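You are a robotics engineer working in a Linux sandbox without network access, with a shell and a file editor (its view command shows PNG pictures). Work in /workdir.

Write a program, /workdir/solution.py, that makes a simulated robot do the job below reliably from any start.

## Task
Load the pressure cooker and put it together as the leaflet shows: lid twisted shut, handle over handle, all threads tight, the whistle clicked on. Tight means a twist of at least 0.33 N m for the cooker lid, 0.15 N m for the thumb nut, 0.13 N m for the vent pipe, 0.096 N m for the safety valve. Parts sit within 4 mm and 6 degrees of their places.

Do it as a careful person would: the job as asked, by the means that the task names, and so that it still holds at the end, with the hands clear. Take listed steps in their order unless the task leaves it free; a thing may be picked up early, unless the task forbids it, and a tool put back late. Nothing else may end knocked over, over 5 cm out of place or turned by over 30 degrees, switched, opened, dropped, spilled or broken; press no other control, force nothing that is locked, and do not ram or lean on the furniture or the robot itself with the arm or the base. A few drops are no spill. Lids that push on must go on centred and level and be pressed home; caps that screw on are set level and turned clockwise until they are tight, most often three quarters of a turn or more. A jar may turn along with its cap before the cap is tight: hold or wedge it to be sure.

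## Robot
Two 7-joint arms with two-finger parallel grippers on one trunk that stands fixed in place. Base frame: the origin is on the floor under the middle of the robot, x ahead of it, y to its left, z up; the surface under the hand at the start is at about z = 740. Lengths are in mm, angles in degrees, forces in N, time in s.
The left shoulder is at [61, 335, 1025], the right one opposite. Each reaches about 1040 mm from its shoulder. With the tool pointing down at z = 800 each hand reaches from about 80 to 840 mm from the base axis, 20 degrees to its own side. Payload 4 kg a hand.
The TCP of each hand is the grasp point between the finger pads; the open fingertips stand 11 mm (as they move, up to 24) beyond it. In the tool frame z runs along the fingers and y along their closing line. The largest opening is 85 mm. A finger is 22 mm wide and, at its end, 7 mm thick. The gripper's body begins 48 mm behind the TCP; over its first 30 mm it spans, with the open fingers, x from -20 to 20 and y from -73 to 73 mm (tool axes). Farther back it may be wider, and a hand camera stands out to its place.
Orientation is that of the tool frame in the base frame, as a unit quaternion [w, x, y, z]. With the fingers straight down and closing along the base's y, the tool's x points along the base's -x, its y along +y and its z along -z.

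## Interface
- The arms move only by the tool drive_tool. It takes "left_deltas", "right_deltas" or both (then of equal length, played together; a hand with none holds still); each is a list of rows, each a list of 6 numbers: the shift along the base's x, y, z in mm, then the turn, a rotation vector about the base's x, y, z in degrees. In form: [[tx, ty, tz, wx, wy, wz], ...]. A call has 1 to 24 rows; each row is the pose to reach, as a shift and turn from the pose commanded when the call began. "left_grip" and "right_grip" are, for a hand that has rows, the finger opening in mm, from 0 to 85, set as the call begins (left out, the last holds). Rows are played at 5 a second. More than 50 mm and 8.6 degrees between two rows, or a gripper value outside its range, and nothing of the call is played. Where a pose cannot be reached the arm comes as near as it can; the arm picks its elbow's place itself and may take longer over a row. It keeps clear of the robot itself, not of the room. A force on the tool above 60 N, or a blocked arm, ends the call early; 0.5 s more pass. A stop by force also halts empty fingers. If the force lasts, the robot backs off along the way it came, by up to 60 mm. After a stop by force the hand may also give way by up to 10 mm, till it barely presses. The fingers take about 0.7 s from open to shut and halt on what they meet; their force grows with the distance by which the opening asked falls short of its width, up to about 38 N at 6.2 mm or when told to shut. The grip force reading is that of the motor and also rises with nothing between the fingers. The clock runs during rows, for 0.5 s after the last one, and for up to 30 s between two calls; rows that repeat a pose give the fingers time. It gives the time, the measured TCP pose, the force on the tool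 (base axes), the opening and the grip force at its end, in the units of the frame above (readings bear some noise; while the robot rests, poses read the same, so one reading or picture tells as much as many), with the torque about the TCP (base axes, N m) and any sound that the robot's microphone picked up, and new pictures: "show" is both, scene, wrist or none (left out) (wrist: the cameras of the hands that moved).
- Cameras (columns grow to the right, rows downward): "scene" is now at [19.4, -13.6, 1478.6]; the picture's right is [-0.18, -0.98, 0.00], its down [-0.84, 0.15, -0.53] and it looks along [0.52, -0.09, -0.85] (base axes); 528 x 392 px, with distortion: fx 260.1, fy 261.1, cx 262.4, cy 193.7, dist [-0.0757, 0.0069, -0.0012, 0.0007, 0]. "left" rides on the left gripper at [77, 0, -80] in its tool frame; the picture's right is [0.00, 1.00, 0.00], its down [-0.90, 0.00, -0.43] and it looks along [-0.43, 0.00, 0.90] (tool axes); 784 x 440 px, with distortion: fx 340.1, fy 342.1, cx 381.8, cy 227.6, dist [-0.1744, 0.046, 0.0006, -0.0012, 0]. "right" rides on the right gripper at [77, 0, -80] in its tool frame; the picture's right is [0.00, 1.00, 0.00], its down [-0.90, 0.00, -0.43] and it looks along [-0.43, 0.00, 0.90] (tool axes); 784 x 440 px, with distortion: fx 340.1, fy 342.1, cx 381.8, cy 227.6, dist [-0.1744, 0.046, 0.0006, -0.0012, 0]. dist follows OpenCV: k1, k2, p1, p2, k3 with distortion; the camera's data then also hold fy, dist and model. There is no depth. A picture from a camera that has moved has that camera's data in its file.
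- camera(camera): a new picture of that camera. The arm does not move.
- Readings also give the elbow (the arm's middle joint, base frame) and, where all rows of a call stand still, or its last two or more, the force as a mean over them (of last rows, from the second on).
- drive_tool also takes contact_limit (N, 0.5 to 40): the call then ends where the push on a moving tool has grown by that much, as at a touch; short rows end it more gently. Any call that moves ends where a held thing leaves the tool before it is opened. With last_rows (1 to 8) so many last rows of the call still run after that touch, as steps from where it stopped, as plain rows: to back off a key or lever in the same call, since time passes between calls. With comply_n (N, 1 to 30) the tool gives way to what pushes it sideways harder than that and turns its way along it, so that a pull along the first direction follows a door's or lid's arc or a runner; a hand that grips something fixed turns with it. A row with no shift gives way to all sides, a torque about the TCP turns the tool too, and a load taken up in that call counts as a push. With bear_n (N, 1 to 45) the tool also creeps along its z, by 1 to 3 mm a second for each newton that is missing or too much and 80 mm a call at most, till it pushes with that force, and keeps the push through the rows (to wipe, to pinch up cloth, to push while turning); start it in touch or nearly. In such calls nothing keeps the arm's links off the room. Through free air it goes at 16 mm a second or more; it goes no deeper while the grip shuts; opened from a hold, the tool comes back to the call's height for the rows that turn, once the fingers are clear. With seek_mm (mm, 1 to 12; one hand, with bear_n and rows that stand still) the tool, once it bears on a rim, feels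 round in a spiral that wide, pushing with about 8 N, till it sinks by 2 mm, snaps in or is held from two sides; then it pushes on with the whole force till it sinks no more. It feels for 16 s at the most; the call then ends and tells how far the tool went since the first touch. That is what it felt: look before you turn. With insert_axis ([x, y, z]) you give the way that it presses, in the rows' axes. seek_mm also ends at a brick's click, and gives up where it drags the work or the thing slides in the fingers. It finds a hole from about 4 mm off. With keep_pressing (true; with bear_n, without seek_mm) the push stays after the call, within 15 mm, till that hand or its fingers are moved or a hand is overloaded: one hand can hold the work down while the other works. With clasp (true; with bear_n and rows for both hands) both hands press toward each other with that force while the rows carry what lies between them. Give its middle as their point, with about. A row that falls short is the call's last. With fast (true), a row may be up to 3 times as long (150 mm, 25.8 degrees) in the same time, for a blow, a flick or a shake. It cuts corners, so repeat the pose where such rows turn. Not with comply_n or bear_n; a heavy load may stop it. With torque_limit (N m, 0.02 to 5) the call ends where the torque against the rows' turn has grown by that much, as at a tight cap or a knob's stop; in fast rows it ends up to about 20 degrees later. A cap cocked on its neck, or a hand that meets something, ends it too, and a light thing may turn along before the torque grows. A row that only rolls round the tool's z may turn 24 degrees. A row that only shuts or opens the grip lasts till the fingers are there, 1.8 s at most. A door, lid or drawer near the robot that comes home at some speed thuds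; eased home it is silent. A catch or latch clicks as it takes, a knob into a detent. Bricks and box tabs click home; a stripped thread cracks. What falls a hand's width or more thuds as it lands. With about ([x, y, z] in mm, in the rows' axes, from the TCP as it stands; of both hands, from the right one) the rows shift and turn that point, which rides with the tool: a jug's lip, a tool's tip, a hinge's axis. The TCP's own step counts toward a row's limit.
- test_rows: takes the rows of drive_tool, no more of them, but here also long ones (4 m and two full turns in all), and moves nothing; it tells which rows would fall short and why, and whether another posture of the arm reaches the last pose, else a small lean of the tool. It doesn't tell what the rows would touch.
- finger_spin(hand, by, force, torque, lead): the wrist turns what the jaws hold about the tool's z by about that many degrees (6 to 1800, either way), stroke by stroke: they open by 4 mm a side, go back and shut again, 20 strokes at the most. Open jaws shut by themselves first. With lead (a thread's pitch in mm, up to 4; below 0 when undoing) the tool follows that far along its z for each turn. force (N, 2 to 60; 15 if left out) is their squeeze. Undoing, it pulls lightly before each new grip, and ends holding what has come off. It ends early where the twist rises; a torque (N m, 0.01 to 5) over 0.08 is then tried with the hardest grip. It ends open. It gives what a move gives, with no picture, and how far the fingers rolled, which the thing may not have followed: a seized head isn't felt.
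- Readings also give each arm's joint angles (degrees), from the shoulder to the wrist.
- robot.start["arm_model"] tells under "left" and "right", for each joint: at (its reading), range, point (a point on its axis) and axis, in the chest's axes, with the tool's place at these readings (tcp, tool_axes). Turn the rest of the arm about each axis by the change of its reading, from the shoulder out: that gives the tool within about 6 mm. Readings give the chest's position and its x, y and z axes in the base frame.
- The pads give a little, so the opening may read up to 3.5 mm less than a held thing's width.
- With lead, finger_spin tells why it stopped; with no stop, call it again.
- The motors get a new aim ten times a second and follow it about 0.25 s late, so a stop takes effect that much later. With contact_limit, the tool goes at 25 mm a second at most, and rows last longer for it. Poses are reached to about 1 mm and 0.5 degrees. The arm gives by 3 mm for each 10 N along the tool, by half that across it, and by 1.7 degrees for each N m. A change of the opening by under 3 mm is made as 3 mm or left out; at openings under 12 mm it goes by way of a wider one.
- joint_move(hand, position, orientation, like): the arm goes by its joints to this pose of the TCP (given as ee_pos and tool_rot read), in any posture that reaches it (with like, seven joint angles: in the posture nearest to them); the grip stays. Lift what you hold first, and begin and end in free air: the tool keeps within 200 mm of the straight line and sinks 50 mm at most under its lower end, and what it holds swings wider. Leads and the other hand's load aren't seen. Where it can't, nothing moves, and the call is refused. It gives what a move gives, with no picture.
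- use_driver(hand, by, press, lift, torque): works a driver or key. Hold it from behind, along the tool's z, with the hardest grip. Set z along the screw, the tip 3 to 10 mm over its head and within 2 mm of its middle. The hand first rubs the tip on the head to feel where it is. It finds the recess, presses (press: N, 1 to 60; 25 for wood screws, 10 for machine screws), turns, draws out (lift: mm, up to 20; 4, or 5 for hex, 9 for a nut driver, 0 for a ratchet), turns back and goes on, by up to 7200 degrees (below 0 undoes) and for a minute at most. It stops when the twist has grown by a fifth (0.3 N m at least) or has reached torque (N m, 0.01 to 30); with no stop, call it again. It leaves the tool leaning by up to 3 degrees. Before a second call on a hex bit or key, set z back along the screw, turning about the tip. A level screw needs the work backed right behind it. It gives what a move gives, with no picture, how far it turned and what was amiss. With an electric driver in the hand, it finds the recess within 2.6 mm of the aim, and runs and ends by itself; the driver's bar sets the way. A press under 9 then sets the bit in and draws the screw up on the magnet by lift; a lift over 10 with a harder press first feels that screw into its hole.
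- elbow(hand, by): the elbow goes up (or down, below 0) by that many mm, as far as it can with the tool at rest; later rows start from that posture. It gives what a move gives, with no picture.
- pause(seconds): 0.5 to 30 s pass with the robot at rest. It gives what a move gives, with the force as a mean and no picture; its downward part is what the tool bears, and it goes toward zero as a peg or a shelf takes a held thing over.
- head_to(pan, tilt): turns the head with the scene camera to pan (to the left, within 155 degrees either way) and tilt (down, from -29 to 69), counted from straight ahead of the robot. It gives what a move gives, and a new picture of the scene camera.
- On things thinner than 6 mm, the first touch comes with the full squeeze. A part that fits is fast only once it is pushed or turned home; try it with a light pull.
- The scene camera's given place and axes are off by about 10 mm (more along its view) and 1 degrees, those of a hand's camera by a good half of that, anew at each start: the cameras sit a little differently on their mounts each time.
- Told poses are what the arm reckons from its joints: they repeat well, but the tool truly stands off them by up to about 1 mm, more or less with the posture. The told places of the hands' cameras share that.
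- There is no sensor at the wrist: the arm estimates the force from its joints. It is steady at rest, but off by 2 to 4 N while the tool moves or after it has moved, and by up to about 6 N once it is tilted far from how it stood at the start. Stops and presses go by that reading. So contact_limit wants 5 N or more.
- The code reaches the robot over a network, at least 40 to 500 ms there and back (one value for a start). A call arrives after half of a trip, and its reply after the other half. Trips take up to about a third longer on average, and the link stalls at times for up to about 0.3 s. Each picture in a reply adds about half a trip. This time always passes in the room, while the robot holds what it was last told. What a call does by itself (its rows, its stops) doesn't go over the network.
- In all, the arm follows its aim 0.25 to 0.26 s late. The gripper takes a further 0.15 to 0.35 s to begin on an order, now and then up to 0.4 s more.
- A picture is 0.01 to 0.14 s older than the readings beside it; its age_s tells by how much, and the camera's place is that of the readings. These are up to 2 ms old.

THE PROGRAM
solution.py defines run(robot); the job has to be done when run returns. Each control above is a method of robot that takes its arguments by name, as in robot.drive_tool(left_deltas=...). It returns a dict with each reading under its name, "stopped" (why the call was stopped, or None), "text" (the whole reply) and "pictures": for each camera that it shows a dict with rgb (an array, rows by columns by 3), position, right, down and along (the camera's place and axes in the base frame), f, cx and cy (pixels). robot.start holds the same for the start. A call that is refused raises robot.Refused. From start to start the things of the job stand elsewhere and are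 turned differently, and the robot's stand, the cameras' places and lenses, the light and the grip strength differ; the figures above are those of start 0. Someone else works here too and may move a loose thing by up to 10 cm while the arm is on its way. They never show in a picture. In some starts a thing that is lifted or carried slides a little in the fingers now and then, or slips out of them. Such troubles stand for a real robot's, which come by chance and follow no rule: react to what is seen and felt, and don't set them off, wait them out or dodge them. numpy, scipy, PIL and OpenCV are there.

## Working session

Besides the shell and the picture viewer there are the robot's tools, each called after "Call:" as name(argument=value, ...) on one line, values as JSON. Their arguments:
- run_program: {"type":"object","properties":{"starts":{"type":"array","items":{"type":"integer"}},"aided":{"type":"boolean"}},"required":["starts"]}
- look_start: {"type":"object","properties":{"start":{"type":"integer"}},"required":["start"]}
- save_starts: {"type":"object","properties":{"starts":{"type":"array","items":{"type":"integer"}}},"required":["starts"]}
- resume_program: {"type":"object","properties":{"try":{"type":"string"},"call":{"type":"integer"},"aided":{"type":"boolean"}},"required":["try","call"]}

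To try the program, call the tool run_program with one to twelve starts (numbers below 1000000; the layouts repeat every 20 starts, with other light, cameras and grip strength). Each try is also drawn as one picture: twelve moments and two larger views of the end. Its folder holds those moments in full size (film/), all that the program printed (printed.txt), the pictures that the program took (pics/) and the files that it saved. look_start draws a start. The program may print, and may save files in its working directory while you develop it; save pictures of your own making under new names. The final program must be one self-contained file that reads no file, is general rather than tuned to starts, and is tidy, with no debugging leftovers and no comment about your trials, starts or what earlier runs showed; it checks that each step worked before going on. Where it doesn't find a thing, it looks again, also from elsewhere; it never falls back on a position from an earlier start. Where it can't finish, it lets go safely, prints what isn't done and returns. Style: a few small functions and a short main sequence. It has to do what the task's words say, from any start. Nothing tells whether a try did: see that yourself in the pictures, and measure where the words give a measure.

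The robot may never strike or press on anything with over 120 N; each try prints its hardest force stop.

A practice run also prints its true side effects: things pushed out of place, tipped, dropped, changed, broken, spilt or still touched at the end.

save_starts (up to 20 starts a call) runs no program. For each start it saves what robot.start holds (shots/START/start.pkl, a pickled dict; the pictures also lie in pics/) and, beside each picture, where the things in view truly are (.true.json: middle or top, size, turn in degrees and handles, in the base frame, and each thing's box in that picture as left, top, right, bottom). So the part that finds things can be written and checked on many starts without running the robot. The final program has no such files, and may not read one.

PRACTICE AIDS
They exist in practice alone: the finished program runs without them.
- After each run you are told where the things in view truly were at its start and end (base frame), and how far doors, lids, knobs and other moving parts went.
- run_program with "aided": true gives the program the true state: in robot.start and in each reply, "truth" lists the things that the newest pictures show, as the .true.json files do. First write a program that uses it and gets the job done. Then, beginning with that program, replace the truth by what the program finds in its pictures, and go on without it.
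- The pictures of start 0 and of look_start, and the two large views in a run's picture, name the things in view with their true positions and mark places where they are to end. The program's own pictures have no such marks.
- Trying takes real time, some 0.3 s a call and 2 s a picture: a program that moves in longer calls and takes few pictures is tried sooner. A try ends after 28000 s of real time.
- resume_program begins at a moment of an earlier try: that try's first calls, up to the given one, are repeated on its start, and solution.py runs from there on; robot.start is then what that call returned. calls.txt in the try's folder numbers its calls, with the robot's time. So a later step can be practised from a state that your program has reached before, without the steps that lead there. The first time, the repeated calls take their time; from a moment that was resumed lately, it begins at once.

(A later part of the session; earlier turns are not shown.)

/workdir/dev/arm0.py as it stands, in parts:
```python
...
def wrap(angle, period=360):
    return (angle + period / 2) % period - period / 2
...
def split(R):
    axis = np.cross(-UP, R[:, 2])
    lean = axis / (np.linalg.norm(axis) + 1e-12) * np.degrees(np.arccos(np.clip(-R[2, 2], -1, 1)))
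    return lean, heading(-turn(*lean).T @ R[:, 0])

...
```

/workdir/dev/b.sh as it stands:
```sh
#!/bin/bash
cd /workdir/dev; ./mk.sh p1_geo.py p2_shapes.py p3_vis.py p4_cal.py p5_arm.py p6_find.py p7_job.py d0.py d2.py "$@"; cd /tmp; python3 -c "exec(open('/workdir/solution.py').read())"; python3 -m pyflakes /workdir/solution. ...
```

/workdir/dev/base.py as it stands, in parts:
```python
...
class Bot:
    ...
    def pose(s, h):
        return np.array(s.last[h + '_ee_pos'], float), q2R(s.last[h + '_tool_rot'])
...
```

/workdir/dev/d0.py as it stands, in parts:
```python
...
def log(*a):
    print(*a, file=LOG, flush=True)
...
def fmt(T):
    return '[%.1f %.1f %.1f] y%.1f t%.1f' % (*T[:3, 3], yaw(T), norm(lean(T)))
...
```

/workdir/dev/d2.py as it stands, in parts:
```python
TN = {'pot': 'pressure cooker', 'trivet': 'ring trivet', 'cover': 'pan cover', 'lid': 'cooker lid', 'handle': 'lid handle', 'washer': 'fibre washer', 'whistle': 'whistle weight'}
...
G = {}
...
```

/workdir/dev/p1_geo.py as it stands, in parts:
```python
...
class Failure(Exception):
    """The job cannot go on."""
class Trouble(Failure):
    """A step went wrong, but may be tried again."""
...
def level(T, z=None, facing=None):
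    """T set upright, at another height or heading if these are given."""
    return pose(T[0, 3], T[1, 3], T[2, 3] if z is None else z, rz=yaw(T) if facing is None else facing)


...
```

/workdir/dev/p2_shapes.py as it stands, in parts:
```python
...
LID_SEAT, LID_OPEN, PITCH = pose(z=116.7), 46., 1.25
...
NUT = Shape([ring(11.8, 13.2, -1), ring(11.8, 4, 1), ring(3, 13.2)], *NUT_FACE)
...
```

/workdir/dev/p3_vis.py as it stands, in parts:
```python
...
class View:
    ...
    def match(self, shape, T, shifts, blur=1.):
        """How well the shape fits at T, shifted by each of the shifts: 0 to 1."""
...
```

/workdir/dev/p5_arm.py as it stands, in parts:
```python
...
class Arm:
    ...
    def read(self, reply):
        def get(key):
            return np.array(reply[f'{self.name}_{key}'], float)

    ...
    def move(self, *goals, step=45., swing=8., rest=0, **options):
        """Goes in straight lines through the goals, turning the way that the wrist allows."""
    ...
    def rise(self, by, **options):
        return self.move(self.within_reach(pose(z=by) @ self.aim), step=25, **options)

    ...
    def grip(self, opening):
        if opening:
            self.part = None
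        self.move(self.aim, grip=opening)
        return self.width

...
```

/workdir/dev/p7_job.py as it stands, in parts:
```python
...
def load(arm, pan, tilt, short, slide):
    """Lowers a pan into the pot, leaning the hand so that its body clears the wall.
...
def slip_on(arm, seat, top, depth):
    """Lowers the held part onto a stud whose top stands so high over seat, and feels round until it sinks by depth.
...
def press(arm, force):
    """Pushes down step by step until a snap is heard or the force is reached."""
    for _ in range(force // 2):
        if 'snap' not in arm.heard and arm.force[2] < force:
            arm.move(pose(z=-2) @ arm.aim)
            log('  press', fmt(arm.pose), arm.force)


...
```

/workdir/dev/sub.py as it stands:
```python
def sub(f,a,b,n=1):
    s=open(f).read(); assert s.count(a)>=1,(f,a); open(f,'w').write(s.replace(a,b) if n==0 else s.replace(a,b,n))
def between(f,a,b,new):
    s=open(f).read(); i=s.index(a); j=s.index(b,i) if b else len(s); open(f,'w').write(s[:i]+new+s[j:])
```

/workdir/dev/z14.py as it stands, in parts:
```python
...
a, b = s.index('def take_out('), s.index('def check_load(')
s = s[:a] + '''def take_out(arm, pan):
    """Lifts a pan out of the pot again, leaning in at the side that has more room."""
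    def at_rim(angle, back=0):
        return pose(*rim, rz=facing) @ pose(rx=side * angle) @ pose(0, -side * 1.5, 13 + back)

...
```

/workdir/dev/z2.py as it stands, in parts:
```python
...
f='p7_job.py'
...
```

```bash
cd /workdir; for d in runs/059_* runs/060_*; do echo -n "$d "; awk '$4=="finger_spin"{printf "%.0f ", $2-p} {p=$2}' $d/calls.txt; echo; done; grep -h -B1 -A8 "slip (0, 4.5)" runs/05[78]_*/dev.txt | grep -E "slip|spin|screwed" | head -40 | cut -c1-150
cat > solution.py <<'E'
import numpy as np
def run(robot):
    r = robot.start
    print('start', r['left_ee_pos'], r['left_contact_force'], r['left_gripper_width'])
    r = robot.camera(camera='left')
    for t in r['truth']:
        if t['name'] in ('thumb nut', 'lid handle', 'cooker lid'): print('   ', t['name'], t['centre'], t['yaw'], t['tilt'], t['foot_top_z'])
E
```

```text
runs/059_start1000 60 68 64 23 5 5 12 62 67 65 6 13 73 37 14 59 39 13 
runs/059_start1001 70 69 71 5 13 62 71 51 6 13 69 36 13 62 25 13 
runs/059_start1002 63 61 69 14 74 69 70 13 71 27 14 71 23 12 
runs/059_start1003 65 68 68 5 6 13 66 67 69 5 13 73 36 13 68 26 13 
runs/059_start1004 73 67 67 5 5 12 66 68 67 13 67 36 14 72 26 13 
runs/059_start1005 70 65 70 13 62 65 70 5 13 74 26 13 75 24 13 
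runs/059_start1006 65 61 69 14 60 63 64 6 13 67 34 14 65 26 13 
runs/059_start1007 60 72 54 6 14 67 61 69 6 13 66 37 13 66 24 13 
runs/059_start1008 64 67 72 13 69 70 66 5 14 64 36 13 60 40 13 
runs/059_start1009 63 63 64 6 14 65 65 70 6 13 69 38 14 68 27 13 
runs/059_start1010 60 63 66 6 12 13 66 64 72 6 13 65 36 14 65 26 13 
runs/059_start1011 64 69 68 6 13 66 62 71 5 14 63 37 13 61 38 13 
runs/060_start1012 62 67 69 5 5 12 69 67 55 6 5 6 12 6 5 6 33 6 13 60 34 13 72 24 12 
runs/060_start1013 
runs/060_start1014 67 62 70 6 13 13 73 60 63 5 14 73 36 13 74 25 13 
runs/060_start1015 74 63 72 6 5 13 70 64 71 5 13 69 36 13 71 25 13 
runs/060_start1016 74 67 63 5 13 63 70 54 5 14 69 39 14 64 26 14 
runs/060_start1017 73 69 71 6 6 13 68 67 75 13 73 35 14 62 39 13 
runs/060_start1018 71 71 51 5 13 71 64 66 13 64 27 13 70 24 13 
runs/060_start1019 72 69 69 13 66 61 66 5 13 69 27 13 64 40 13 
runs/060_start2340 63 65 68 5 13 67 71 48 13 71 36 13 63 38 13 
runs/060_start3451 
runs/060_start4567 73 69 71 5 6 13 70 63 67 6 13 71 35 14 70 24 13 
runs/060_start5673 70 62 68 6 6 13 75 75 55 6 14 73 37 14 62 25 13 
  slip (0, 4.5) gap 13.5 [0.6 2.1 0.8] [-0.3  4.7 13.5]
  slip (0, 0) gap 3.7 [-0.2  2.  -0.3] [ 0.1 -0.2  3.7]
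  slip (0, 4.5) gap 10.6 [-1.   1.4 -0.9] [-0.3  4.1 10.6]
  slip (0, 0) gap 4.6 [-1.6  0.4 -0.4] [-0.2 -0.1  4.6]
  spin 1800 10 0.06 840.0  [514.6 66.9 916.9] y-49.8 t0.6 [-53.8 170.9]
  spin 1800 10 0.06 219.0 t rose to the torque asked for [514.0 68.1 916.0] y146.8 t0.7 [-5.8  0.5]
  spin 12 60 0.14 2.0 t rose to the torque asked for [514.3 67.8 915.4] y139.1 t0.2 [-7.7  6.9]
  screwed True turns 2.9
```

Call:
resume_program(try="068_start7402", call=289, aided=true)

```text
start 7402: the program ran to its end; ended at 665 s after 1 calls; force stops 0; side effects: pc nut0 is still touched; picture: runs/070_start7402/film.png
truly, at the start (base frame, mm): pressure cooker middle [484.0, 18.0, 805.0], turned -75.0 degrees; ring trivet middle [348.0, -214.0, 752.0], turned -94.0 degrees; dal pan middle [506.0, -252.0, 765.0], turned -94.0 degrees; rice pan middle [343.0, -372.0, 765.0], turned -94.0 degrees; pan cover middle [367.0, 251.0, 757.0], turned -85.0 degrees; gasket middle [506.0, -252.0, 755.0], turned -94.0 degrees; lid handle middle [603.0, 207.0, 758.0], turned 88.0 degrees; fibre washer middle [317.0, 450.0, 753.0], turned -85.0 degrees; fibre washer middle [321.0, 398.0, 753.0], turned -85.0 degrees; cooker lid middle [509.0, 378.0, 770.0], turned -175.0 degrees; thumb nut middle [370.0, 452.0, 750.0], turned -85.0 degrees; thumb nut middle [374.0, 400.0, 750.0], turned -85.0 degrees; vent pipe middle [546.0, -413.0, 760.0], turned -94.0 degrees; safety valve middle [312.0, 356.0, 752.0], turned 21.0 degrees; whistle weight middle [471.0, -408.0, 761.0], turned -94.0 degrees; cooker pans tray middle [438.0, -300.0, 746.0], turned -94.0 degrees
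truly, at the end (base frame, mm): pressure cooker middle [488.0, 17.0, 805.0], turned -81.0 degrees; lid handle middle [548.0, 29.0, 894.0], turned -78.0 degrees; fibre washer middle [316.0, 450.0, 753.0], turned -85.0 degrees; fibre washer middle [321.0, 398.0, 753.0], turned -85.0 degrees; cooker lid middle [452.0, 11.0, 883.0], turned -80.0 degrees; thumb nut middle [533.0, 24.0, 916.0], turned 123.0 degrees; thumb nut middle [488.0, 17.0, 907.0], turned 161.0 degrees; vent pipe middle [546.0, -413.0, 760.0], turned -94.0 degrees; safety valve middle [312.0, 356.0, 752.0], turned 21.0 degrees; whistle weight middle [471.0, -407.0, 761.0], turned -94.0 degrees; cooker leaflet middle [813.0, -14.0, 873.0], turned -89.0 degrees; cooker pans tray middle [438.0, -300.0, 746.0], turned -94.0 degrees; cooker lid tray middle [452.0, 341.0, 746.0], turned -85.0 degrees
start [532.7, 24.2, 932.0] [0.0, 1.8, 0.1] 22.8
    lid handle [548.0, 29.0, 894.0] -78.0 0 [888.0, 901.0]
    cooker lid [452.0, 11.0, 883.0] -80.0 0 [857.0, 910.0]
    thumb nut [533.0, 24.0, 916.0] 123.0 0 [910.0, 923.0]
    thumb nut [488.0, 17.0, 907.0] 161.0 0 [901.0, 914.0]
```

Call:
resume_program(try="068_start7815", call=239, aided=true)

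```text
start 7815: the program ran to its end; ended at 370 s after 1 calls; force stops 0; side effects: pc nut1 is still touched; picture: runs/071_start7815/film.png
truly, at the start (base frame, mm): pressure cooker middle [593.0, 34.0, 805.0], turned -80.0 degrees; ring trivet middle [437.0, -222.0, 752.0], turned -85.0 degrees; dal pan middle [599.0, -234.0, 765.0], turned -85.0 degrees; rice pan middle [458.0, -379.0, 765.0], turned -85.0 degrees; pan cover middle [437.0, 245.0, 757.0], turned -92.0 degrees; gasket middle [599.0, -234.0, 755.0], turned -85.0 degrees; lid handle middle [589.0, 201.0, 758.0], turned -92.0 degrees; fibre washer middle [412.0, 449.0, 753.0], turned -92.0 degrees; fibre washer middle [411.0, 397.0, 753.0], turned -92.0 degrees; cooker lid middle [594.0, 353.0, 770.0], turned 178.0 degrees; thumb nut middle [465.0, 444.0, 750.0], turned -92.0 degrees; thumb nut middle [464.0, 392.0, 750.0], turned -92.0 degrees; vent pipe middle [665.0, -387.0, 760.0], turned -85.0 degrees; safety valve middle [464.0, 341.0, 752.0], turned 36.0 degrees; whistle weight middle [590.0, -394.0, 761.0], turned -85.0 degrees; cooker pans tray middle [540.0, -293.0, 746.0], turned -85.0 degrees
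truly, at the end (base frame, mm): pressure cooker middle [597.0, 33.0, 805.0], turned -87.0 degrees; lid handle middle [659.0, 39.0, 894.0], turned -86.0 degrees; fibre washer middle [412.0, 449.0, 753.0], turned -92.0 degrees; fibre washer middle [411.0, 397.0, 753.0], turned -92.0 degrees; cooker lid middle [561.0, 31.0, 883.0], turned -85.0 degrees; thumb nut middle [465.0, 444.0, 750.0], turned -92.0 degrees; thumb nut middle [593.0, 30.0, 916.0], turned 162.0 degrees; vent pipe middle [665.0, -387.0, 760.0], turned -85.0 degrees; safety valve middle [464.0, 341.0, 752.0], turned 36.0 degrees; whistle weight middle [590.0, -394.0, 761.0], turned -85.0 degrees; cooker leaflet middle [881.0, 126.0, 873.0], turned -85.0 degrees; cooker lid tray middle [533.0, 323.0, 746.0], turned -92.0 degrees; cooker pans tray middle [540.0, -293.0, 746.0], turned -85.0 degrees
start [594.1, 31.0, 932.6] [2.2, -1.4, 1.1] 22.9
    lid handle [659.0, 39.0, 894.0] -86.0 0 [888.0, 901.0]
    cooker lid [561.0, 31.0, 883.0] -85.0 0 [857.0, 910.0]
    thumb nut [465.0, 444.0, 750.0] -92.0 0 [744.0, 757.0]
    thumb nut [593.0, 30.0, 916.0] 162.0 1 [910.0, 923.0]
```

```bash
cd /workdir; cp dev/final_068.py solution.py
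```

```text
(no output)
```

```bash
cd /workdir/dev; cat > z17.py <<'E'
from sub import *
between('p7_job.py', "def screw(arm", "def press(arm", '''def screw(arm, part, seat, torque):
    """Runs the part down its thread with a light grip, then tightens it with a hard one; if it binds early, it is undone.

    After each spin the hand is set level with the part again, as fingertips that rub on something would feign a tight
    thread. For the same reason the part has to stand the twist a second time, gripped higher up.
    """
    def spin(by, force, torque):
        reply = arm.read(arm.robot.finger_spin(hand=arm.name, by=by, force=force, torque=torque, lead=PITCH if by > 0 else -PITCH))
        log('  spin', by, force, torque, reply['fingers rolled'], (reply['stopped'] or '')[-30:], fmt(arm.pose), arm.joints[[2, 6]])
        if 'nothing' in (reply['stopped'] or ''):
            raise Trouble(f'the {part.name} has come off')
        turns.append(float(reply['fingers rolled']) / 360)
        if by > 0:
            arm.move(level(arm.pose, max(low, high - PITCH * sum(turns))))
        return 'torque' in (reply['stopped'] or '')

    def tighten():
        if not spin(12, 60, torque):
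            return False
        arm.rise(2)
        return spin(12, 60, torque)

    top, depth, thread = (10.3, 2.1, 4.7) if part.shape is NUT else (10.2, 3.5, 2.2)
    slip_on(arm, seat, top, depth)
    high, low = (T[2, 3] + part.grips[0][2, 3] + .8 for T in (arm.pose @ arm.held, arm.pot.pose @ seat))
    arm.part, turns = None, []
    tight = any(spin(1800, 10, .06) and any(tighten() for _ in range(3)) for _ in range(8))
    log('  screwed', tight, 'turns %.1f' % sum(turns))
    if not tight or sum(turns) < thread:
        for _ in range(4):
            spin(-1800, 30, 1)
            if arm.width < part.width + 3:
                arm.part = part
                raise Trouble(f'the {part.name} did not run down its thread')
        raise Failure(f'the {part.name} is stuck on its thread')
    arm.grip(38)
    arm.park()


''')
E
PYTHONPATH=. python3 z17.py
cat > prac_tight.py <<'E'

_screw, _park, _pick2 = screw, Arm.park, pick
NEED = {'thumb nut': .15, 'safety valve': .096, 'vent pipe': .13}
CUR = {}
def state(arm, part):
    G['r'].camera(camera=arm.name)
    ts = [t for t in G['r'].truth if t['name'] == TN.get(part.name, part.name)]
    t = ts and min(ts, key=lambda t: norm(np.array(t['centre'][:2]) - arm.pose[:2, 3]))
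    p = [t['yaw'] for t in G['r'].truth if t['name'] in ('cooker lid', 'lid handle')]
    return (t['yaw'], t['centre'][2], t['tilt'], p) if t else (0, 0, 0, p)
def screw(arm, part, *a):
    CUR['part'] = part
    try: _screw(arm, part, *a)
    finally: CUR.clear()
def park(self):
    part = CUR.pop('part', None)
    if part:
        self.rise(3.5); a = state(self, part)
        r = self.read(self.robot.finger_spin(hand=self.name, by=40, force=60, torque=NEED[part.name] * 1.15, lead=PITCH))
        self.grip(38); b = state(self, part)
        log('  VERIFY', part.name, 'rolled', r['fingers rolled'], 'torque' in (r['stopped'] or ''), 'moved', wrap(b[0] - a[0]), a, b)
    _park(self)
Arm.park = park
def pick(arm, part):
    shift = 0
    if part.shape is NUT and INJECT:
        G['k'] = G.get('k', 0) + 1
        shift = (-3.3, 3, -3.3, 0)[(G['k'] + int(np.asarray(arm.robot.start['pictures']['scene']['rgb']).sum())) % 4]
    grips = part.grips; part.grips = [pose(z=shift) @ g for g in grips]
    try: _pick2(arm, part)
    finally: part.grips = grips
    if shift: log('  inject slide', shift); arm.held = pose(z=shift) @ arm.held
INJECT = True
E
./b.sh prac_tight.py
```

```text
(no output)
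```

Call:
run_program(starts=[361,362,363,365,370,372,375,378], aided=true)

```text
start 361: the program ran to its end; ended at 1460 s after 530 calls; force stops 0; side effects: none; picture: runs/072_start361/film.png
truly, at the start (base frame, mm): pressure cooker middle [592.0, -19.0, 805.0], turned -91.0 degrees; ring trivet middle [488.0, -202.0, 752.0], turned -91.0 degrees; dal pan middle [648.0, -231.0, 765.0], turned -91.0 degrees; rice pan middle [492.0, -360.0, 765.0], turned -91.0 degrees; pan cover middle [489.0, 234.0, 757.0], turned -93.0 degrees; gasket middle [648.0, -231.0, 755.0], turned -91.0 degrees; lid handle middle [640.0, 188.0, 758.0], turned -93.0 degrees; fibre washer middle [466.0, 438.0, 753.0], turned -93.0 degrees; fibre washer middle [464.0, 386.0, 753.0], turned -93.0 degrees; cooker lid middle [647.0, 340.0, 770.0], turned 177.0 degrees; thumb nut middle [519.0, 432.0, 750.0], turned -93.0 degrees; thumb nut middle [517.0, 380.0, 750.0], turned -93.0 degrees; vent pipe middle [696.0, -390.0, 760.0], turned -91.0 degrees; safety valve middle [477.0, 331.0, 752.0], turned -93.0 degrees; whistle weight middle [621.0, -389.0, 761.0], turned -91.0 degrees; cooker lid tray middle [586.0, 311.0, 746.0], turned -93.0 degrees
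truly, at the end (base frame, mm): pressure cooker middle [575.0, -11.0, 805.0], turned -97.0 degrees; lid handle middle [637.0, -11.0, 894.0], turned -93.0 degrees; fibre washer middle [490.0, 33.0, 888.0], turned 87.0 degrees; fibre washer middle [522.0, -4.0, 897.0], turned 71.0 degrees; cooker lid middle [540.0, -6.0, 884.0], turned -93.0 degrees; thumb nut middle [576.0, -8.0, 907.0], turned 88.0 degrees; thumb nut middle [626.0, -11.0, 907.0], turned 163.0 degrees; safety valve middle [490.0, 33.0, 898.0], turned -179.0 degrees; whistle weight middle [522.0, -5.0, 931.0], turned -4.0 degrees; cooker lid tray middle [586.0, 311.0, 746.0], turned -93.0 degrees; cooker pans tray middle [583.0, -283.0, 746.0], turned -91.0 degrees
the thumb nut slipped from the fingers

start 362: the program ran to its end; ended at 1529 s after 495 calls; force stops 0; side effects: none; picture: runs/072_start362/film.png
truly, at the start (base frame, mm): pressure cooker middle [484.0, 18.0, 805.0], turned -75.0 degrees; ring trivet middle [348.0, -214.0, 752.0], turned -94.0 degrees; dal pan middle [506.0, -252.0, 765.0], turned -94.0 degrees; rice pan middle [343.0, -372.0, 765.0], turned -94.0 degrees; pan cover middle [367.0, 251.0, 757.0], turned -85.0 degrees; gasket middle [506.0, -252.0, 755.0], turned -94.0 degrees; lid handle middle [603.0, 207.0, 758.0], turned 88.0 degrees; fibre washer middle [317.0, 450.0, 753.0], turned -85.0 degrees; fibre washer middle [321.0, 398.0, 753.0], turned -85.0 degrees; cooker lid middle [509.0, 378.0, 770.0], turned -175.0 degrees; thumb nut middle [370.0, 452.0, 750.0], turned -85.0 degrees; thumb nut middle [374.0, 400.0, 750.0], turned -85.0 degrees; vent pipe middle [546.0, -413.0, 760.0], turned -94.0 degrees; safety valve middle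 [312.0, 356.0, 752.0], turned 21.0 degrees; whistle weight middle [471.0, -408.0, 761.0], turned -94.0 degrees; cooker pans tray middle [438.0, -300.0, 746.0], turned -94.0 degrees
truly, at the end (base frame, mm): pressure cooker middle [488.0, 14.0, 805.0], turned -82.0 degrees; lid handle middle [548.0, 27.0, 894.0], turned -80.0 degrees; fibre washer middle [435.0, 6.0, 897.0], turned 101.0 degrees; fibre washer middle [395.0, 36.0, 888.0], turned 100.0 degrees; cooker lid middle [452.0, 10.0, 884.0], turned -80.0 degrees; thumb nut middle [537.0, 25.0, 907.0], turned 111.0 degrees; thumb nut middle [488.0, 16.0, 907.0], turned 155.0 degrees; vent pipe middle [435.0, 7.0, 915.0], turned 3.0 degrees; safety valve middle [395.0, 36.0, 898.0], turned -106.0 degrees; whistle weight middle [435.0, 7.0, 931.0], turned 21.0 degrees; cooker lid tray middle [452.0, 341.0, 746.0], turned -85.0 degrees; cooker pans tray middle [438.0, -300.0, 746.0], turned -94.0 degrees

start 363: the program ran to its end; ended at 1531 s after 536 calls; force stops 0; side effects: none; picture: runs/072_start363/film.png
truly, at the start (base frame, mm): pressure cooker middle [610.0, -54.0, 805.0], turned -90.0 degrees; ring trivet middle [500.0, -310.0, 752.0], turned -92.0 degrees; dal pan middle [659.0, -342.0, 765.0], turned -92.0 degrees; rice pan middle [502.0, -468.0, 765.0], turned -92.0 degrees; pan cover middle [491.0, 147.0, 757.0], turned -89.0 degrees; gasket middle [659.0, -342.0, 755.0], turned -92.0 degrees; lid handle middle [644.0, 110.0, 758.0], turned -89.0 degrees; fibre washer middle [457.0, 350.0, 753.0], turned -89.0 degrees; fibre washer middle [457.0, 298.0, 753.0], turned -89.0 degrees; cooker lid middle [643.0, 263.0, 770.0], turned -179.0 degrees; thumb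 nut middle [510.0, 347.0, 750.0], turned -89.0 degrees; thumb nut middle [510.0, 295.0, 750.0], turned -89.0 degrees; vent pipe middle [706.0, -501.0, 760.0], turned -92.0 degrees; safety valve middle [438.0, 226.0, 752.0], turned 94.0 degrees; whistle weight middle [631.0, -499.0, 761.0], turned -92.0 degrees; cooker lid tray middle [583.0, 230.0, 746.0], turned -89.0 degrees
truly, at the end (base frame, mm): pressure cooker middle [568.0, -28.0, 805.0], turned -97.0 degrees; lid handle middle [629.0, -30.0, 894.0], turned -94.0 degrees; fibre washer middle [484.0, 18.0, 888.0], turned 86.0 degrees; fibre washer middle [514.0, -20.0, 897.0], turned -95.0 degrees; cooker lid middle [532.0, -22.0, 884.0], turned -95.0 degrees; thumb nut middle [618.0, -29.0, 907.0], turned 100.0 degrees; thumb nut middle [568.0, -25.0, 907.0], turned -171.0 degrees; safety valve middle [483.0, 18.0, 898.0], turned -60.0 degrees; whistle weight middle [514.0, -21.0, 931.0], turned 15.0 degrees; cooker pans tray middle [594.0, -393.0, 746.0], turned -92.0 degrees; cooker lid tray middle [583.0, 230.0, 746.0], turned -89.0 degrees
the thumb nut is not where it was

start 365: the program ran to its end; ended at 1472 s after 516 calls; force stops 0; side effects: none; picture: runs/072_start365/film.png
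truly, at the start (base frame, mm): pressure cooker middle [484.0, 4.0, 805.0], turned -90.0 degrees; ring trivet middle [337.0, -226.0, 752.0], turned -91.0 degrees; dal pan middle [497.0, -255.0, 765.0], turned -91.0 degrees; rice pan middle [341.0, -384.0, 765.0], turned -91.0 degrees; pan cover middle [350.0, 221.0, 757.0], turned -93.0 degrees; gasket middle [497.0, -255.0, 755.0], turned -91.0 degrees; lid handle middle [501.0, 175.0, 758.0], turned -93.0 degrees; fibre washer middle [328.0, 425.0, 753.0], turned -93.0 degrees; fibre washer middle [325.0, 373.0, 753.0], turned -93.0 degrees; cooker lid middle [508.0, 327.0, 770.0], turned 177.0 degrees; thumb nut middle [380.0, 419.0, 750.0], turned -93.0 degrees; thumb nut middle [378.0, 367.0, 750.0], turned -93.0 degrees; vent pipe middle [546.0, -414.0, 760.0], turned -91.0 degrees; safety valve middle [302.0, 328.0, 752.0], turned 176.0 degrees; whistle weight middle [471.0, -413.0, 761.0], turned -91.0 degrees; cooker lid tray middle [447.0, 298.0, 746.0], turned -93.0 degrees
truly, at the end (base frame, mm): pressure cooker middle [486.0, 1.0, 805.0], turned -96.0 degrees; lid handle middle [548.0, -5.0, 894.0], turned -96.0 degrees; fibre washer middle [402.0, 46.0, 887.0], turned 84.0 degrees; fibre washer middle [433.0, 7.0, 897.0], turned 83.0 degrees; cooker lid middle [450.0, 5.0, 883.0], turned -96.0 degrees; thumb nut middle [536.0, -4.0, 907.0], turned 95.0 degrees; thumb nut middle [486.0, 1.0, 907.0], turned 151.0 degrees; vent pipe middle [432.0, 7.0, 915.0], turned -6.0 degrees; safety valve middle [402.0, 46.0, 898.0], turned 58.0 degrees; whistle weight middle [432.0, 7.0, 931.0], turned 14.0 degrees; cooker pans tray middle [432.0, -307.0, 746.0], turned -91.0 degrees; cooker lid tray middle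 [447.0, 298.0, 746.0], turned -93.0 degrees

start 370: the program ran to its end; ended at 1707 s after 585 calls; force stops 0; side effects: none; picture: runs/072_start370/film.png
truly, at the start (base frame, mm): pressure cooker middle [632.0, 143.0, 805.0], turned -86.0 degrees; ring trivet middle [502.0, -108.0, 752.0], turned -95.0 degrees; dal pan middle [659.0, -149.0, 765.0], turned -95.0 degrees; rice pan middle [493.0, -265.0, 765.0], turned -95.0 degrees; pan cover middle [501.0, 344.0, 757.0], turned -94.0 degrees; gasket middle [659.0, -149.0, 755.0], turned -95.0 degrees; lid handle middle [651.0, 297.0, 758.0], turned -94.0 degrees; fibre washer middle [482.0, 549.0, 753.0], turned -94.0 degrees; fibre washer middle [478.0, 497.0, 753.0], turned -94.0 degrees; cooker lid middle [661.0, 448.0, 770.0], turned 176.0 degrees; thumb nut middle [534.0, 542.0, 750.0], turned -94.0 degrees; thumb nut middle [531.0, 491.0, 750.0], turned -94.0 degrees; vent pipe middle [695.0, -311.0, 760.0], turned -95.0 degrees; safety valve middle [538.0, 426.0, 752.0], turned -44.0 degrees; whistle weight middle [620.0, -304.0, 761.0], turned -95.0 degrees; cooker pans tray middle [590.0, -196.0, 746.0], turned -95.0 degrees
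truly, at the end (base frame, mm): pressure cooker middle [629.0, 101.0, 805.0], turned -93.0 degrees; lid handle middle [691.0, 108.0, 895.0], turned -88.0 degrees; fibre washer middle [575.0, 103.0, 898.0], turned 93.0 degrees; fibre washer middle [540.0, 138.0, 888.0], turned 91.0 degrees; cooker lid middle [593.0, 104.0, 884.0], turned -88.0 degrees; thumb nut middle [679.0, 107.0, 907.0], turned 103.0 degrees; thumb nut middle [629.0, 105.0, 908.0], turned 149.0 degrees; vent pipe middle [575.0, 104.0, 915.0], turned -3.0 degrees; safety valve middle [540.0, 138.0, 898.0], turned -113.0 degrees; whistle weight middle [575.0, 104.0, 931.0], turned -157.0 degrees; cooker lid tray middle [599.0, 420.0, 746.0], turned -94.0 degrees; cooker pans tray middle [590.0, -196.0, 746.0], turned -95.0 degrees
the rice pan slipped from the fingers
the whistle slipped from the fingers

start 372: the program ran to its end; ended at 1542 s after 514 calls; force stops 0; side effects: none; picture: runs/072_start372/film.png
truly, at the start (base frame, mm): pressure cooker middle [663.0, 21.0, 805.0], turned -72.0 degrees; ring trivet middle [539.0, -206.0, 752.0], turned -89.0 degrees; dal pan middle [699.0, -229.0, 765.0], turned -89.0 degrees; rice pan middle [548.0, -363.0, 765.0], turned -89.0 degrees; pan cover middle [551.0, 266.0, 757.0], turned -92.0 degrees; gasket middle [699.0, -229.0, 755.0], turned -89.0 degrees; lid handle middle [726.0, 219.0, 758.0], turned -83.0 degrees; fibre washer middle [526.0, 469.0, 753.0], turned -92.0 degrees; fibre washer middle [524.0, 417.0, 753.0], turned -92.0 degrees; cooker lid middle [708.0, 375.0, 770.0], turned 178.0 degrees; thumb nut middle [579.0, 465.0, 750.0], turned -92.0 degrees; thumb nut middle [577.0, 413.0, 750.0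], turned -92.0 degrees; vent pipe middle [753.0, -386.0, 760.0], turned -89.0 degrees; safety valve middle [587.0, 351.0, 752.0], turned 22.0 degrees; whistle weight middle [679.0, -388.0, 761.0], turned -89.0 degrees; cooker pans tray middle [636.0, -284.0, 746.0], turned -89.0 degrees
truly, at the end (base frame, mm): pressure cooker middle [615.0, 43.0, 805.0], turned -78.0 degrees; lid handle middle [674.0, 62.0, 894.0], turned -74.0 degrees; fibre washer middle [520.0, 57.0, 888.0], turned 105.0 degrees; fibre washer middle [562.0, 32.0, 897.0], turned 105.0 degrees; cooker lid middle [579.0, 36.0, 884.0], turned -75.0 degrees; thumb nut middle [663.0, 59.0, 907.0], turned 115.0 degrees; thumb nut middle [614.0, 46.0, 907.0], turned 162.0 degrees; safety valve middle [520.0, 58.0, 898.0], turned -41.0 degrees; whistle weight middle [562.0, 32.0, 931.0], turned 14.0 degrees; cooker lid tray middle [647.0, 345.0, 746.0], turned -92.0 degrees; cooker pans tray middle [636.0, -284.0, 746.0], turned -89.0 degrees

start 375: the program ran to its end; ended at 1417 s after 493 calls; force stops 0; side effects: none; picture: runs/072_start375/film.png
truly, at the start (base frame, mm): pressure cooker middle [593.0, 34.0, 805.0], turned -81.0 degrees; ring trivet middle [437.0, -222.0, 752.0], turned -85.0 degrees; dal pan middle [599.0, -234.0, 765.0], turned -85.0 degrees; rice pan middle [458.0, -379.0, 765.0], turned -85.0 degrees; pan cover middle [438.0, 245.0, 757.0], turned -92.0 degrees; gasket middle [599.0, -234.0, 755.0], turned -85.0 degrees; lid handle middle [589.0, 201.0, 758.0], turned -92.0 degrees; fibre washer middle [413.0, 449.0, 753.0], turned -92.0 degrees; fibre washer middle [411.0, 397.0, 753.0], turned -92.0 degrees; cooker lid middle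 [594.0, 353.0, 770.0], turned 178.0 degrees; thumb nut middle [466.0, 444.0, 750.0], turned -92.0 degrees; thumb nut middle [464.0, 392.0, 750.0], turned -92.0 degrees; vent pipe middle [665.0, -387.0, 760.0], turned -85.0 degrees; safety valve middle [464.0, 341.0, 752.0], turned 36.0 degrees; whistle weight middle [590.0, -394.0, 761.0], turned -85.0 degrees; cooker pans tray middle [540.0, -293.0, 746.0], turned -85.0 degrees
truly, at the end (base frame, mm): pressure cooker middle [597.0, 31.0, 805.0], turned -87.0 degrees; lid handle middle [659.0, 40.0, 894.0], turned -84.0 degrees; fibre washer middle [505.0, 60.0, 888.0], turned 95.0 degrees; fibre washer middle [543.0, 28.0, 897.0], turned 97.0 degrees; cooker lid middle [561.0, 30.0, 884.0], turned -84.0 degrees; thumb nut middle [597.0, 34.0, 907.0], turned 104.0 degrees; thumb nut middle [647.0, 39.0, 907.0], turned 153.0 degrees; vent pipe middle [543.0, 28.0, 915.0], turned 2.0 degrees; safety valve middle [506.0, 61.0, 898.0], turned -49.0 degrees; whistle weight middle [543.0, 28.0, 931.0], turned 17.0 degrees; cooker lid tray middle [533.0, 323.0, 746.0], turned -92.0 degrees; cooker pans tray middle [540.0, -293.0, 746.0], turned -85.0 degrees

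start 378: the program ran to its end; ended at 1523 s after 517 calls; force stops 0; side effects: none; picture: runs/072_start378/film.png
truly, at the start (base frame, mm): pressure cooker middle [524.0, -8.0, 805.0], turned -77.0 degrees; ring trivet middle [431.0, -227.0, 752.0], turned -91.0 degrees; dal pan middle [591.0, -257.0, 765.0], turned -91.0 degrees; rice pan middle [435.0, -386.0, 765.0], turned -91.0 degrees; pan cover middle [471.0, 238.0, 757.0], turned -82.0 degrees; gasket middle [591.0, -257.0, 755.0], turned -91.0 degrees; lid handle middle [653.0, 176.0, 746.0], turned -83.0 degrees; fibre washer middle [411.0, 434.0, 753.0], turned -82.0 degrees; fibre washer middle [418.0, 383.0, 753.0], turned -82.0 degrees; cooker lid middle [607.0, 372.0, 770.0], turned -172.0 degrees; thumb nut middle [464.0, 439.0, 750.0], turned -82.0 degrees; thumb nut middle [471.0, 387.0, 750.0], turned -82.0 degrees; vent pipe middle [639.0, -416.0, 760.0], turned -91.0 degrees; safety valve middle [377.0, 310.0, 748.0], turned 70.0 degrees; whistle weight middle [564.0, -415.0, 761.0], turned -91.0 degrees; cooker pans tray middle [526.0, -309.0, 746.0], turned -91.0 degrees
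truly, at the end (base frame, mm): pressure cooker middle [526.0, -10.0, 805.0], turned -83.0 degrees; lid handle middle [587.0, 1.0, 894.0], turned -81.0 degrees; fibre washer middle [473.0, -15.0, 897.0], turned 100.0 degrees; fibre washer middle [434.0, 15.0, 888.0], turned -81.0 degrees; cooker lid middle [491.0, -13.0, 884.0], turned -81.0 degrees; thumb nut middle [576.0, -1.0, 907.0], turned 97.0 degrees; thumb nut middle [526.0, -8.0, 907.0], turned -169.0 degrees; safety valve middle [434.0, 14.0, 898.0], turned -107.0 degrees; whistle weight middle [473.0, -16.0, 931.0], turned 29.0 degrees; cooker pans tray middle [526.0, -309.0, 746.0], turned -91.0 degrees; cooker lid tray middle [552.0, 332.0, 746.0], turned -82.0 degrees
the handle lay against the tray's rim
```

```bash
cd /workdir; cp dev/final_068.py solution.py; cd runs; for d in $(ls -d 07[2-9]_start3[67]*); do echo "== $d"; awk '/inject slide/{printf "\n inj %s: ", $3} /^== (thumb|safety|vent)/{printf "\n%s ", $2} /^  slip/{for(i=1;i<=NF;i++) if($i=="gap" && f) printf "g%s ", $(i+1)} /^==/{f=($2=="thumb")} /^  spin/{printf "%s%s ", $5, ($0 ~ /torque/ ? "T" : "")} /VERIFY/{s=$0; sub(/.*rolled/,"| V",s); printf "%s", s} /^  !/{printf "! "}' $d/dev.txt | grep -v '^$' | cut -c1-210; done
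```

```text
== 072_start361
thumb 
 inj -3.3: 
 inj 3: g13.2 g7.4 840.0 710.0 605.0T 12.0 1.0T 1.0T | V 1.0 True moved 0.0 (86.0, 907.0, 0, [-95.0, -95.0]) (86.0, 907.0, 0, [-95.0, -95.0])
thumb 
 inj -3.3: g9.0 g5.9 820.0 720.0 605.0T 1.0T 1.0T | V 1.0 True moved -1.0 (162.0, 907.0, 0, [-95.0, -96.0]) (161.0, 907.0, 0, [-95.0, -96.0])
safety 860.0 193.0T 1.0T 1.0T | V 2.0 True moved -1.0 (-180.0, 898.0, 0, [-95.0, -95.0]) (179.0, 898.0, 0, [-96.0, -96.0])
vent 950.0 119.0T 1.0T 1.0T | V 2.0 True moved -1.0 (-6.0, 915.0, 0, [-96.0, -96.0]) (-7.0, 915.0, 0, [-93.0, -93.0])
== 072_start362
thumb g10.2 g7.6 870.0 720.0 552.0T 1.0T 1.0T | V 2.0 True moved -2.0 (156.0, 907.0, 0, [-81.0, -81.0]) (154.0, 907.0, 0, [-81.0, -81.0])
thumb 
 inj -3.3: g6.6 g7.2 860.0 720.0 552.0T 1.0T 1.0T | V 1.0 True moved -1.0 (111.0, 907.0, 0, [-81.0, -81.0]) (110.0, 907.0, 0, [-81.0, -81.0])
safety 890.0 143.0T 1.0T 1.0T | V 1.0 True moved 0.0 (-107.0, 898.0, 0, [-82.0, -81.0]) (-107.0, 898.0, 0, [-82.0, -82.0])
vent 980.0 95.0T 1.0T 1.0T | V 1.0 True moved -2.0 (5.0, 915.0, 0, [-81.0, -80.0]) (3.0, 915.0, 0, [-80.0, -80.0])
== 072_start363
thumb ! ! 
 inj 3: g12.8 g7.5 830.0 720.0 587.0T 12.0 11.0 1.0T 1.0T | V 1.0 True moved -1.0 (-172.0, 907.0, 0, [-96.0, -97.0]) (-173.0, 907.0, 0, [-96.0, -97.0])
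thumb 
 inj -3.3: g7.0 g7.3 820.0 720.0 604.0T 12.0 1.0T 1.0T | V 1.0 True moved -2.0 (99.0, 907.0, 0, [-96.0, -97.0]) (97.0, 907.0, 0, [-96.0, -97.0])
safety 860.0 193.0T 1.0T 1.0T | V 1.0 True moved -1.0 (-61.0, 898.0, 0, [-97.0, -97.0]) (-62.0, 898.0, 0, [-97.0, -97.0])
vent 960.0 95.0T 1.0T 1.0T | V 2.0 True moved -3.0 (-8.0, 915.0, 0, [-96.0, -97.0]) (-11.0, 915.0, 0, [-94.0, -95.0])
== 072_start365
thumb g10.2 g7.2 860.0 720.0 553.0T 1.0T 0.0T | V 0.0 True moved -6.0 (157.0, 907.0, 0, [-95.0, -95.0]) (151.0, 907.0, 0, [-95.0, -95.0])
thumb 
 inj -3.3: g6.6 g7.3 840.0 720.0 579.0T 12.0 1.0T 1.0T | V 1.0 True moved -1.0 (96.0, 907.0, 0, [-96.0, -96.0]) (95.0, 907.0, 0, [-95.0, -96.0])
safety 880.0 152.0T 1.0T 1.0T | V 2.0 True moved -2.0 (60.0, 898.0, 0, [-95.0, -96.0]) (58.0, 898.0, 0, [-96.0, -96.0])
vent 960.0 103.0T 1.0T 1.0T | V 1.0 True moved -1.0 (-5.0, 915.0, 0, [-96.0, -96.0]) (-6.0, 915.0, 0, [-96.0, -96.0])
== 072_start370
thumb 
 inj -3.3: g4.4 g7.3 830.0 720.0 605.0T 12.0 12.0 1.0T 1.0T | V 1.0 True moved -1.0 (145.0, 907.0, 0, [-92.0, -92.0]) (144.0, 907.0, 0, [-92.0, -92.0])
thumb g10.3 g7.4 820.0 720.0 595.0T 12.0 1.0T 1.0T | V 1.0 True moved -1.0 (100.0, 907.0, 0, [-92.0, -92.0]) (99.0, 907.0, 0, [-92.0, -92.0])
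safety 850.0 193.0T 1.0T 1.0T | V 1.0 True moved -1.0 (-116.0, 898.0, 0, [-92.0, -92.0]) (-117.0, 898.0, 0, [-92.0, -92.0])
vent 930.0 119.0T 1.0T 1.0T | V 2.0 True moved -2.0 (-3.0, 915.0, 0, [-91.0, -91.0]) (-5.0, 915.0, 0, [-91.0, -91.0])
== 072_start372
thumb 
 inj -3.3: g7.2 g7.1 850.0 720.0 568.0T 12.0 1.0T 1.0T | V 1.0 True moved -1.0 (161.0, 907.0, 0, [-76.0, -77.0]) (160.0, 907.0, 0, [-76.0, -77.0])
thumb g9.8 g6.6 830.0 720.0 604.0T 12.0 1.0T 1.0T | V 0.0 True moved -1.0 (114.0, 907.0, 0, [-76.0, -77.0]) (113.0, 907.0, 0, [-76.0, -77.0])
safety 870.0 181.0T 1.0T 1.0T | V 0.0 True moved -1.0 (-42.0, 898.0, 0, [-76.0, -77.0]) (-43.0, 898.0, 0, [-76.0, -77.0])
vent 960.0 104.0T 1.0T 1.0T | V 1.0 True moved -1.0 (11.0, 915.0, 0, [-75.0, -76.0]) (10.0, 915.0, 0, [-74.0, -75.0])
== 072_start375
thumb 
 inj -3.3: g6.8 g7.4 651.0 910.0 579.0T 12.0 1.0T 1.0T | V 1.0 True moved 0.0 (102.0, 907.0, 0, [-85.0, -85.0]) (102.0, 907.0, 0, [-85.0, -85.0])
thumb 
 inj 3: g13.4 g7.0 830.0 900.0 424.0T 12.0 2.0T 1.0T | V 0.0 True moved 0.0 (151.0, 907.0, 0, [-85.0, -86.0]) (151.0, 907.0, 0, [-85.0, -86.0])
safety 860.0 193.0T 1.0T 1.0T | V 2.0 True moved -2.0 (-49.0, 898.0, 0, [-85.0, -86.0]) (-51.0, 898.0, 0, [-86.0, -86.0])
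vent 950.0 119.0T 1.0T 1.0T | V 2.0 True moved -2.0 (4.0, 915.0, 0, [-86.0, -86.0]) (2.0, 915.0, 0, [-84.0, -84.0])
== 072_start378
! 
thumb 
 inj -3.3: g7.2 g7.3 860.0 720.0 578.0T 12.0 1.0T 1.0T | V 0.0 True moved 0.0 (-170.0, 907.0, 0, [-83.0, -83.0]) (-170.0, 907.0, 0, [-83.0, -83.0])
thumb g10.5 g7.5 850.0 900.0 399.0T 12.0 1.0T 1.0T | V 0.0 True moved -1.0 (96.0, 907.0, 0, [-83.0, -83.0]) (95.0, 907.0, 0, [-83.0, -83.0])
safety 880.0 152.0T 1.0T 1.0T | V 1.0 True moved -1.0 (-107.0, 898.0, 0, [-82.0, -82.0]) (-108.0, 898.0, 0, [-83.0, -83.0])
vent 980.0 72.0T 1.0T 1.0T | V 1.0 True moved -1.0 (7.0, 915.0, 0, [-83.0, -83.0]) (6.0, 915.0, 0, [-81.0, -81.0])
```

```bash
cd /workdir; cat > /tmp/rel.py <<'E'
import sys, glob, pickle, re
for d in sorted(sum((glob.glob('/workdir/runs/%s' % a) for a in sys.argv[1:]), [])):
    marks = {}
    for l in open(d + '/dev.txt'):
        m = re.match(r'== (\S+).* #(\d+)', l)
        if m: marks[int(m[2])] = m[1][:3]
    out, last = [], None
    ev = sorted([(n, 0, s) for n, s in marks.items()] + [(int(f[-8:-4]), -1, f) for f in glob.glob(d + '/v*.pkl')])
    on = False
    for n, k, s in ev:
        if k == 0:
            on = on or s == 'han'
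            if on: out.append('|' + s)
            continue
        t = {t['name']: t for t in pickle.load(open(s, 'rb'))['truth']}
        if 'pressure cooker' in t and 'cooker lid' in t and t['cooker lid']['centre'][2] > 870 and on:
            c = (int(t['pressure cooker']['yaw']), int(t['cooker lid']['yaw'] - t['pressure cooker']['yaw']))
            if c != last: out.append('%d%+d' % c)
            last = c
    T = [l.split()[1][:5] for l in open(d + '/dev.txt') if l.startswith('  torque')]
    S = ['%.1f' % (float(l.split()[3]) - float(l.split()[2])) for l in open(d + '/dev.txt') if l.startswith('shut')]
    print(d[-12:], T, S, ' '.join(out))
E
python3 /tmp/rel.py '072_*' '056_*'; grep -A12 "== vent" runs/072_start361/dev.txt | tail -1 | cut -c1-100; sed -n '/== vent/,/== whis/p' runs/072_start361/dev.txt | grep -E "spin|VERIFY" | cut -c1-160
```

```text
056_start216 ['0.830'] ['0.7'] |han -110+1 |thu |thu |was |was |saf |ven |whi
056_start245 ['0.981'] ['0.3'] |han -96+0 |thu -96+1 |thu |was -96+0 |was |saf |ven |whi -96+1
056_start250 ['0.922'] ['-0.3'] |han -90+0 |thu |thu |was |was |saf |ven |whi
056_start253 ['1.174'] ['0.7'] |han -105+1 |thu |thu |was -106+1 |was |saf |ven -105+1 |whi -105+0
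056_start264 ['1.109'] ['0.7'] |han -107+0 |thu |thu -108+1 |was |was |saf |ven |whi
056_start268 [] [] 
056_start273 ['0.807'] ['0.9'] |han -105+1 |thu |thu -106+1 |was |was |saf |ven |whi
056_start281 [] [] 
056_start286 ['0.839'] ['0.9'] |han -103+1 |thu |thu |was -103+3 |was |saf |ven |whi -103+1
056_start301 ['0.722'] ['0.9'] |han -96+1 |thu |thu |was -97+2 |was |saf |ven -96+1 |whi
056_start317 ['0.878'] ['0.1'] |han -103+0 |thu |thu |was -104+1 |was |saf |ven |whi -104+0
056_start333 ['0.898'] ['0.7'] |han -105+1 |thu |thu |was |was |saf |ven -105+2 |whi
072_start361 ['1.138'] ['0.8'] |han -96+1 |thu |thu |was -96+0 |was |saf |ven -97+1 |whi -97+4
072_start362 ['1.209'] ['0.6'] |han -82+1 |thu |thu |was |was |saf |ven -82+0 |whi -82+2
072_start363 ['0.718'] ['0.5'] |han -97+0 |thu |thu |was |was |saf |ven |whi -97+2
072_start365 ['-0.16', '0.573'] ['35.5', '0.4'] |han -96+1 |thu |thu |was -96+0 |was |saf |ven |whi
072_start370 ['0.930'] ['0.2'] |han -92+0 |thu |thu |was |was |saf |ven |whi -92+1 -93+5
072_start372 ['0.861'] ['0.1'] |han -77+0 |thu |thu |was -78+1 |was |saf |ven |whi -78+3
072_start375 ['0.760'] ['1.1'] |han -87+2 |thu |thu |was -87+1 |was |saf |ven |whi -87+3
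072_start378 ['0.948'] ['-0.1'] |han -83+1 |thu |thu -83+0 |was |was |saf |ven |whi -83+2
  spin 1800 10 0.06 119.0 t rose to the torque asked for [521.9 -4.5 925.1] y149.1 t0.3 [  7.6 -62.3
  spin 1800 10 0.06 950.0  [521.8 -4.7 926.7] y33.6 t0.8 [  35.5 -163.7]
  spin 1800 10 0.06 119.0 t rose to the torque asked for [521.9 -4.5 925.1] y149.1 t0.3 [  7.6 -62.3]
  spin 12 60 0.19 1.0 t rose to the torque asked for [522.0 -4.6 926.5] y145.3 t0.3 [  8.5 -65.7]
  spin 12 60 0.19 1.0 t rose to the torque asked for [521.7 -4.2 928.0] y144.5 t0.1 [  8.7 -66.5]
  VERIFY vent pipe rolled 2.0 True moved -1.0 (-6.0, 915.0, 0, [-96.0, -96.0]) (-7.0, 915.0, 0, [-93.0, -93.0])
```

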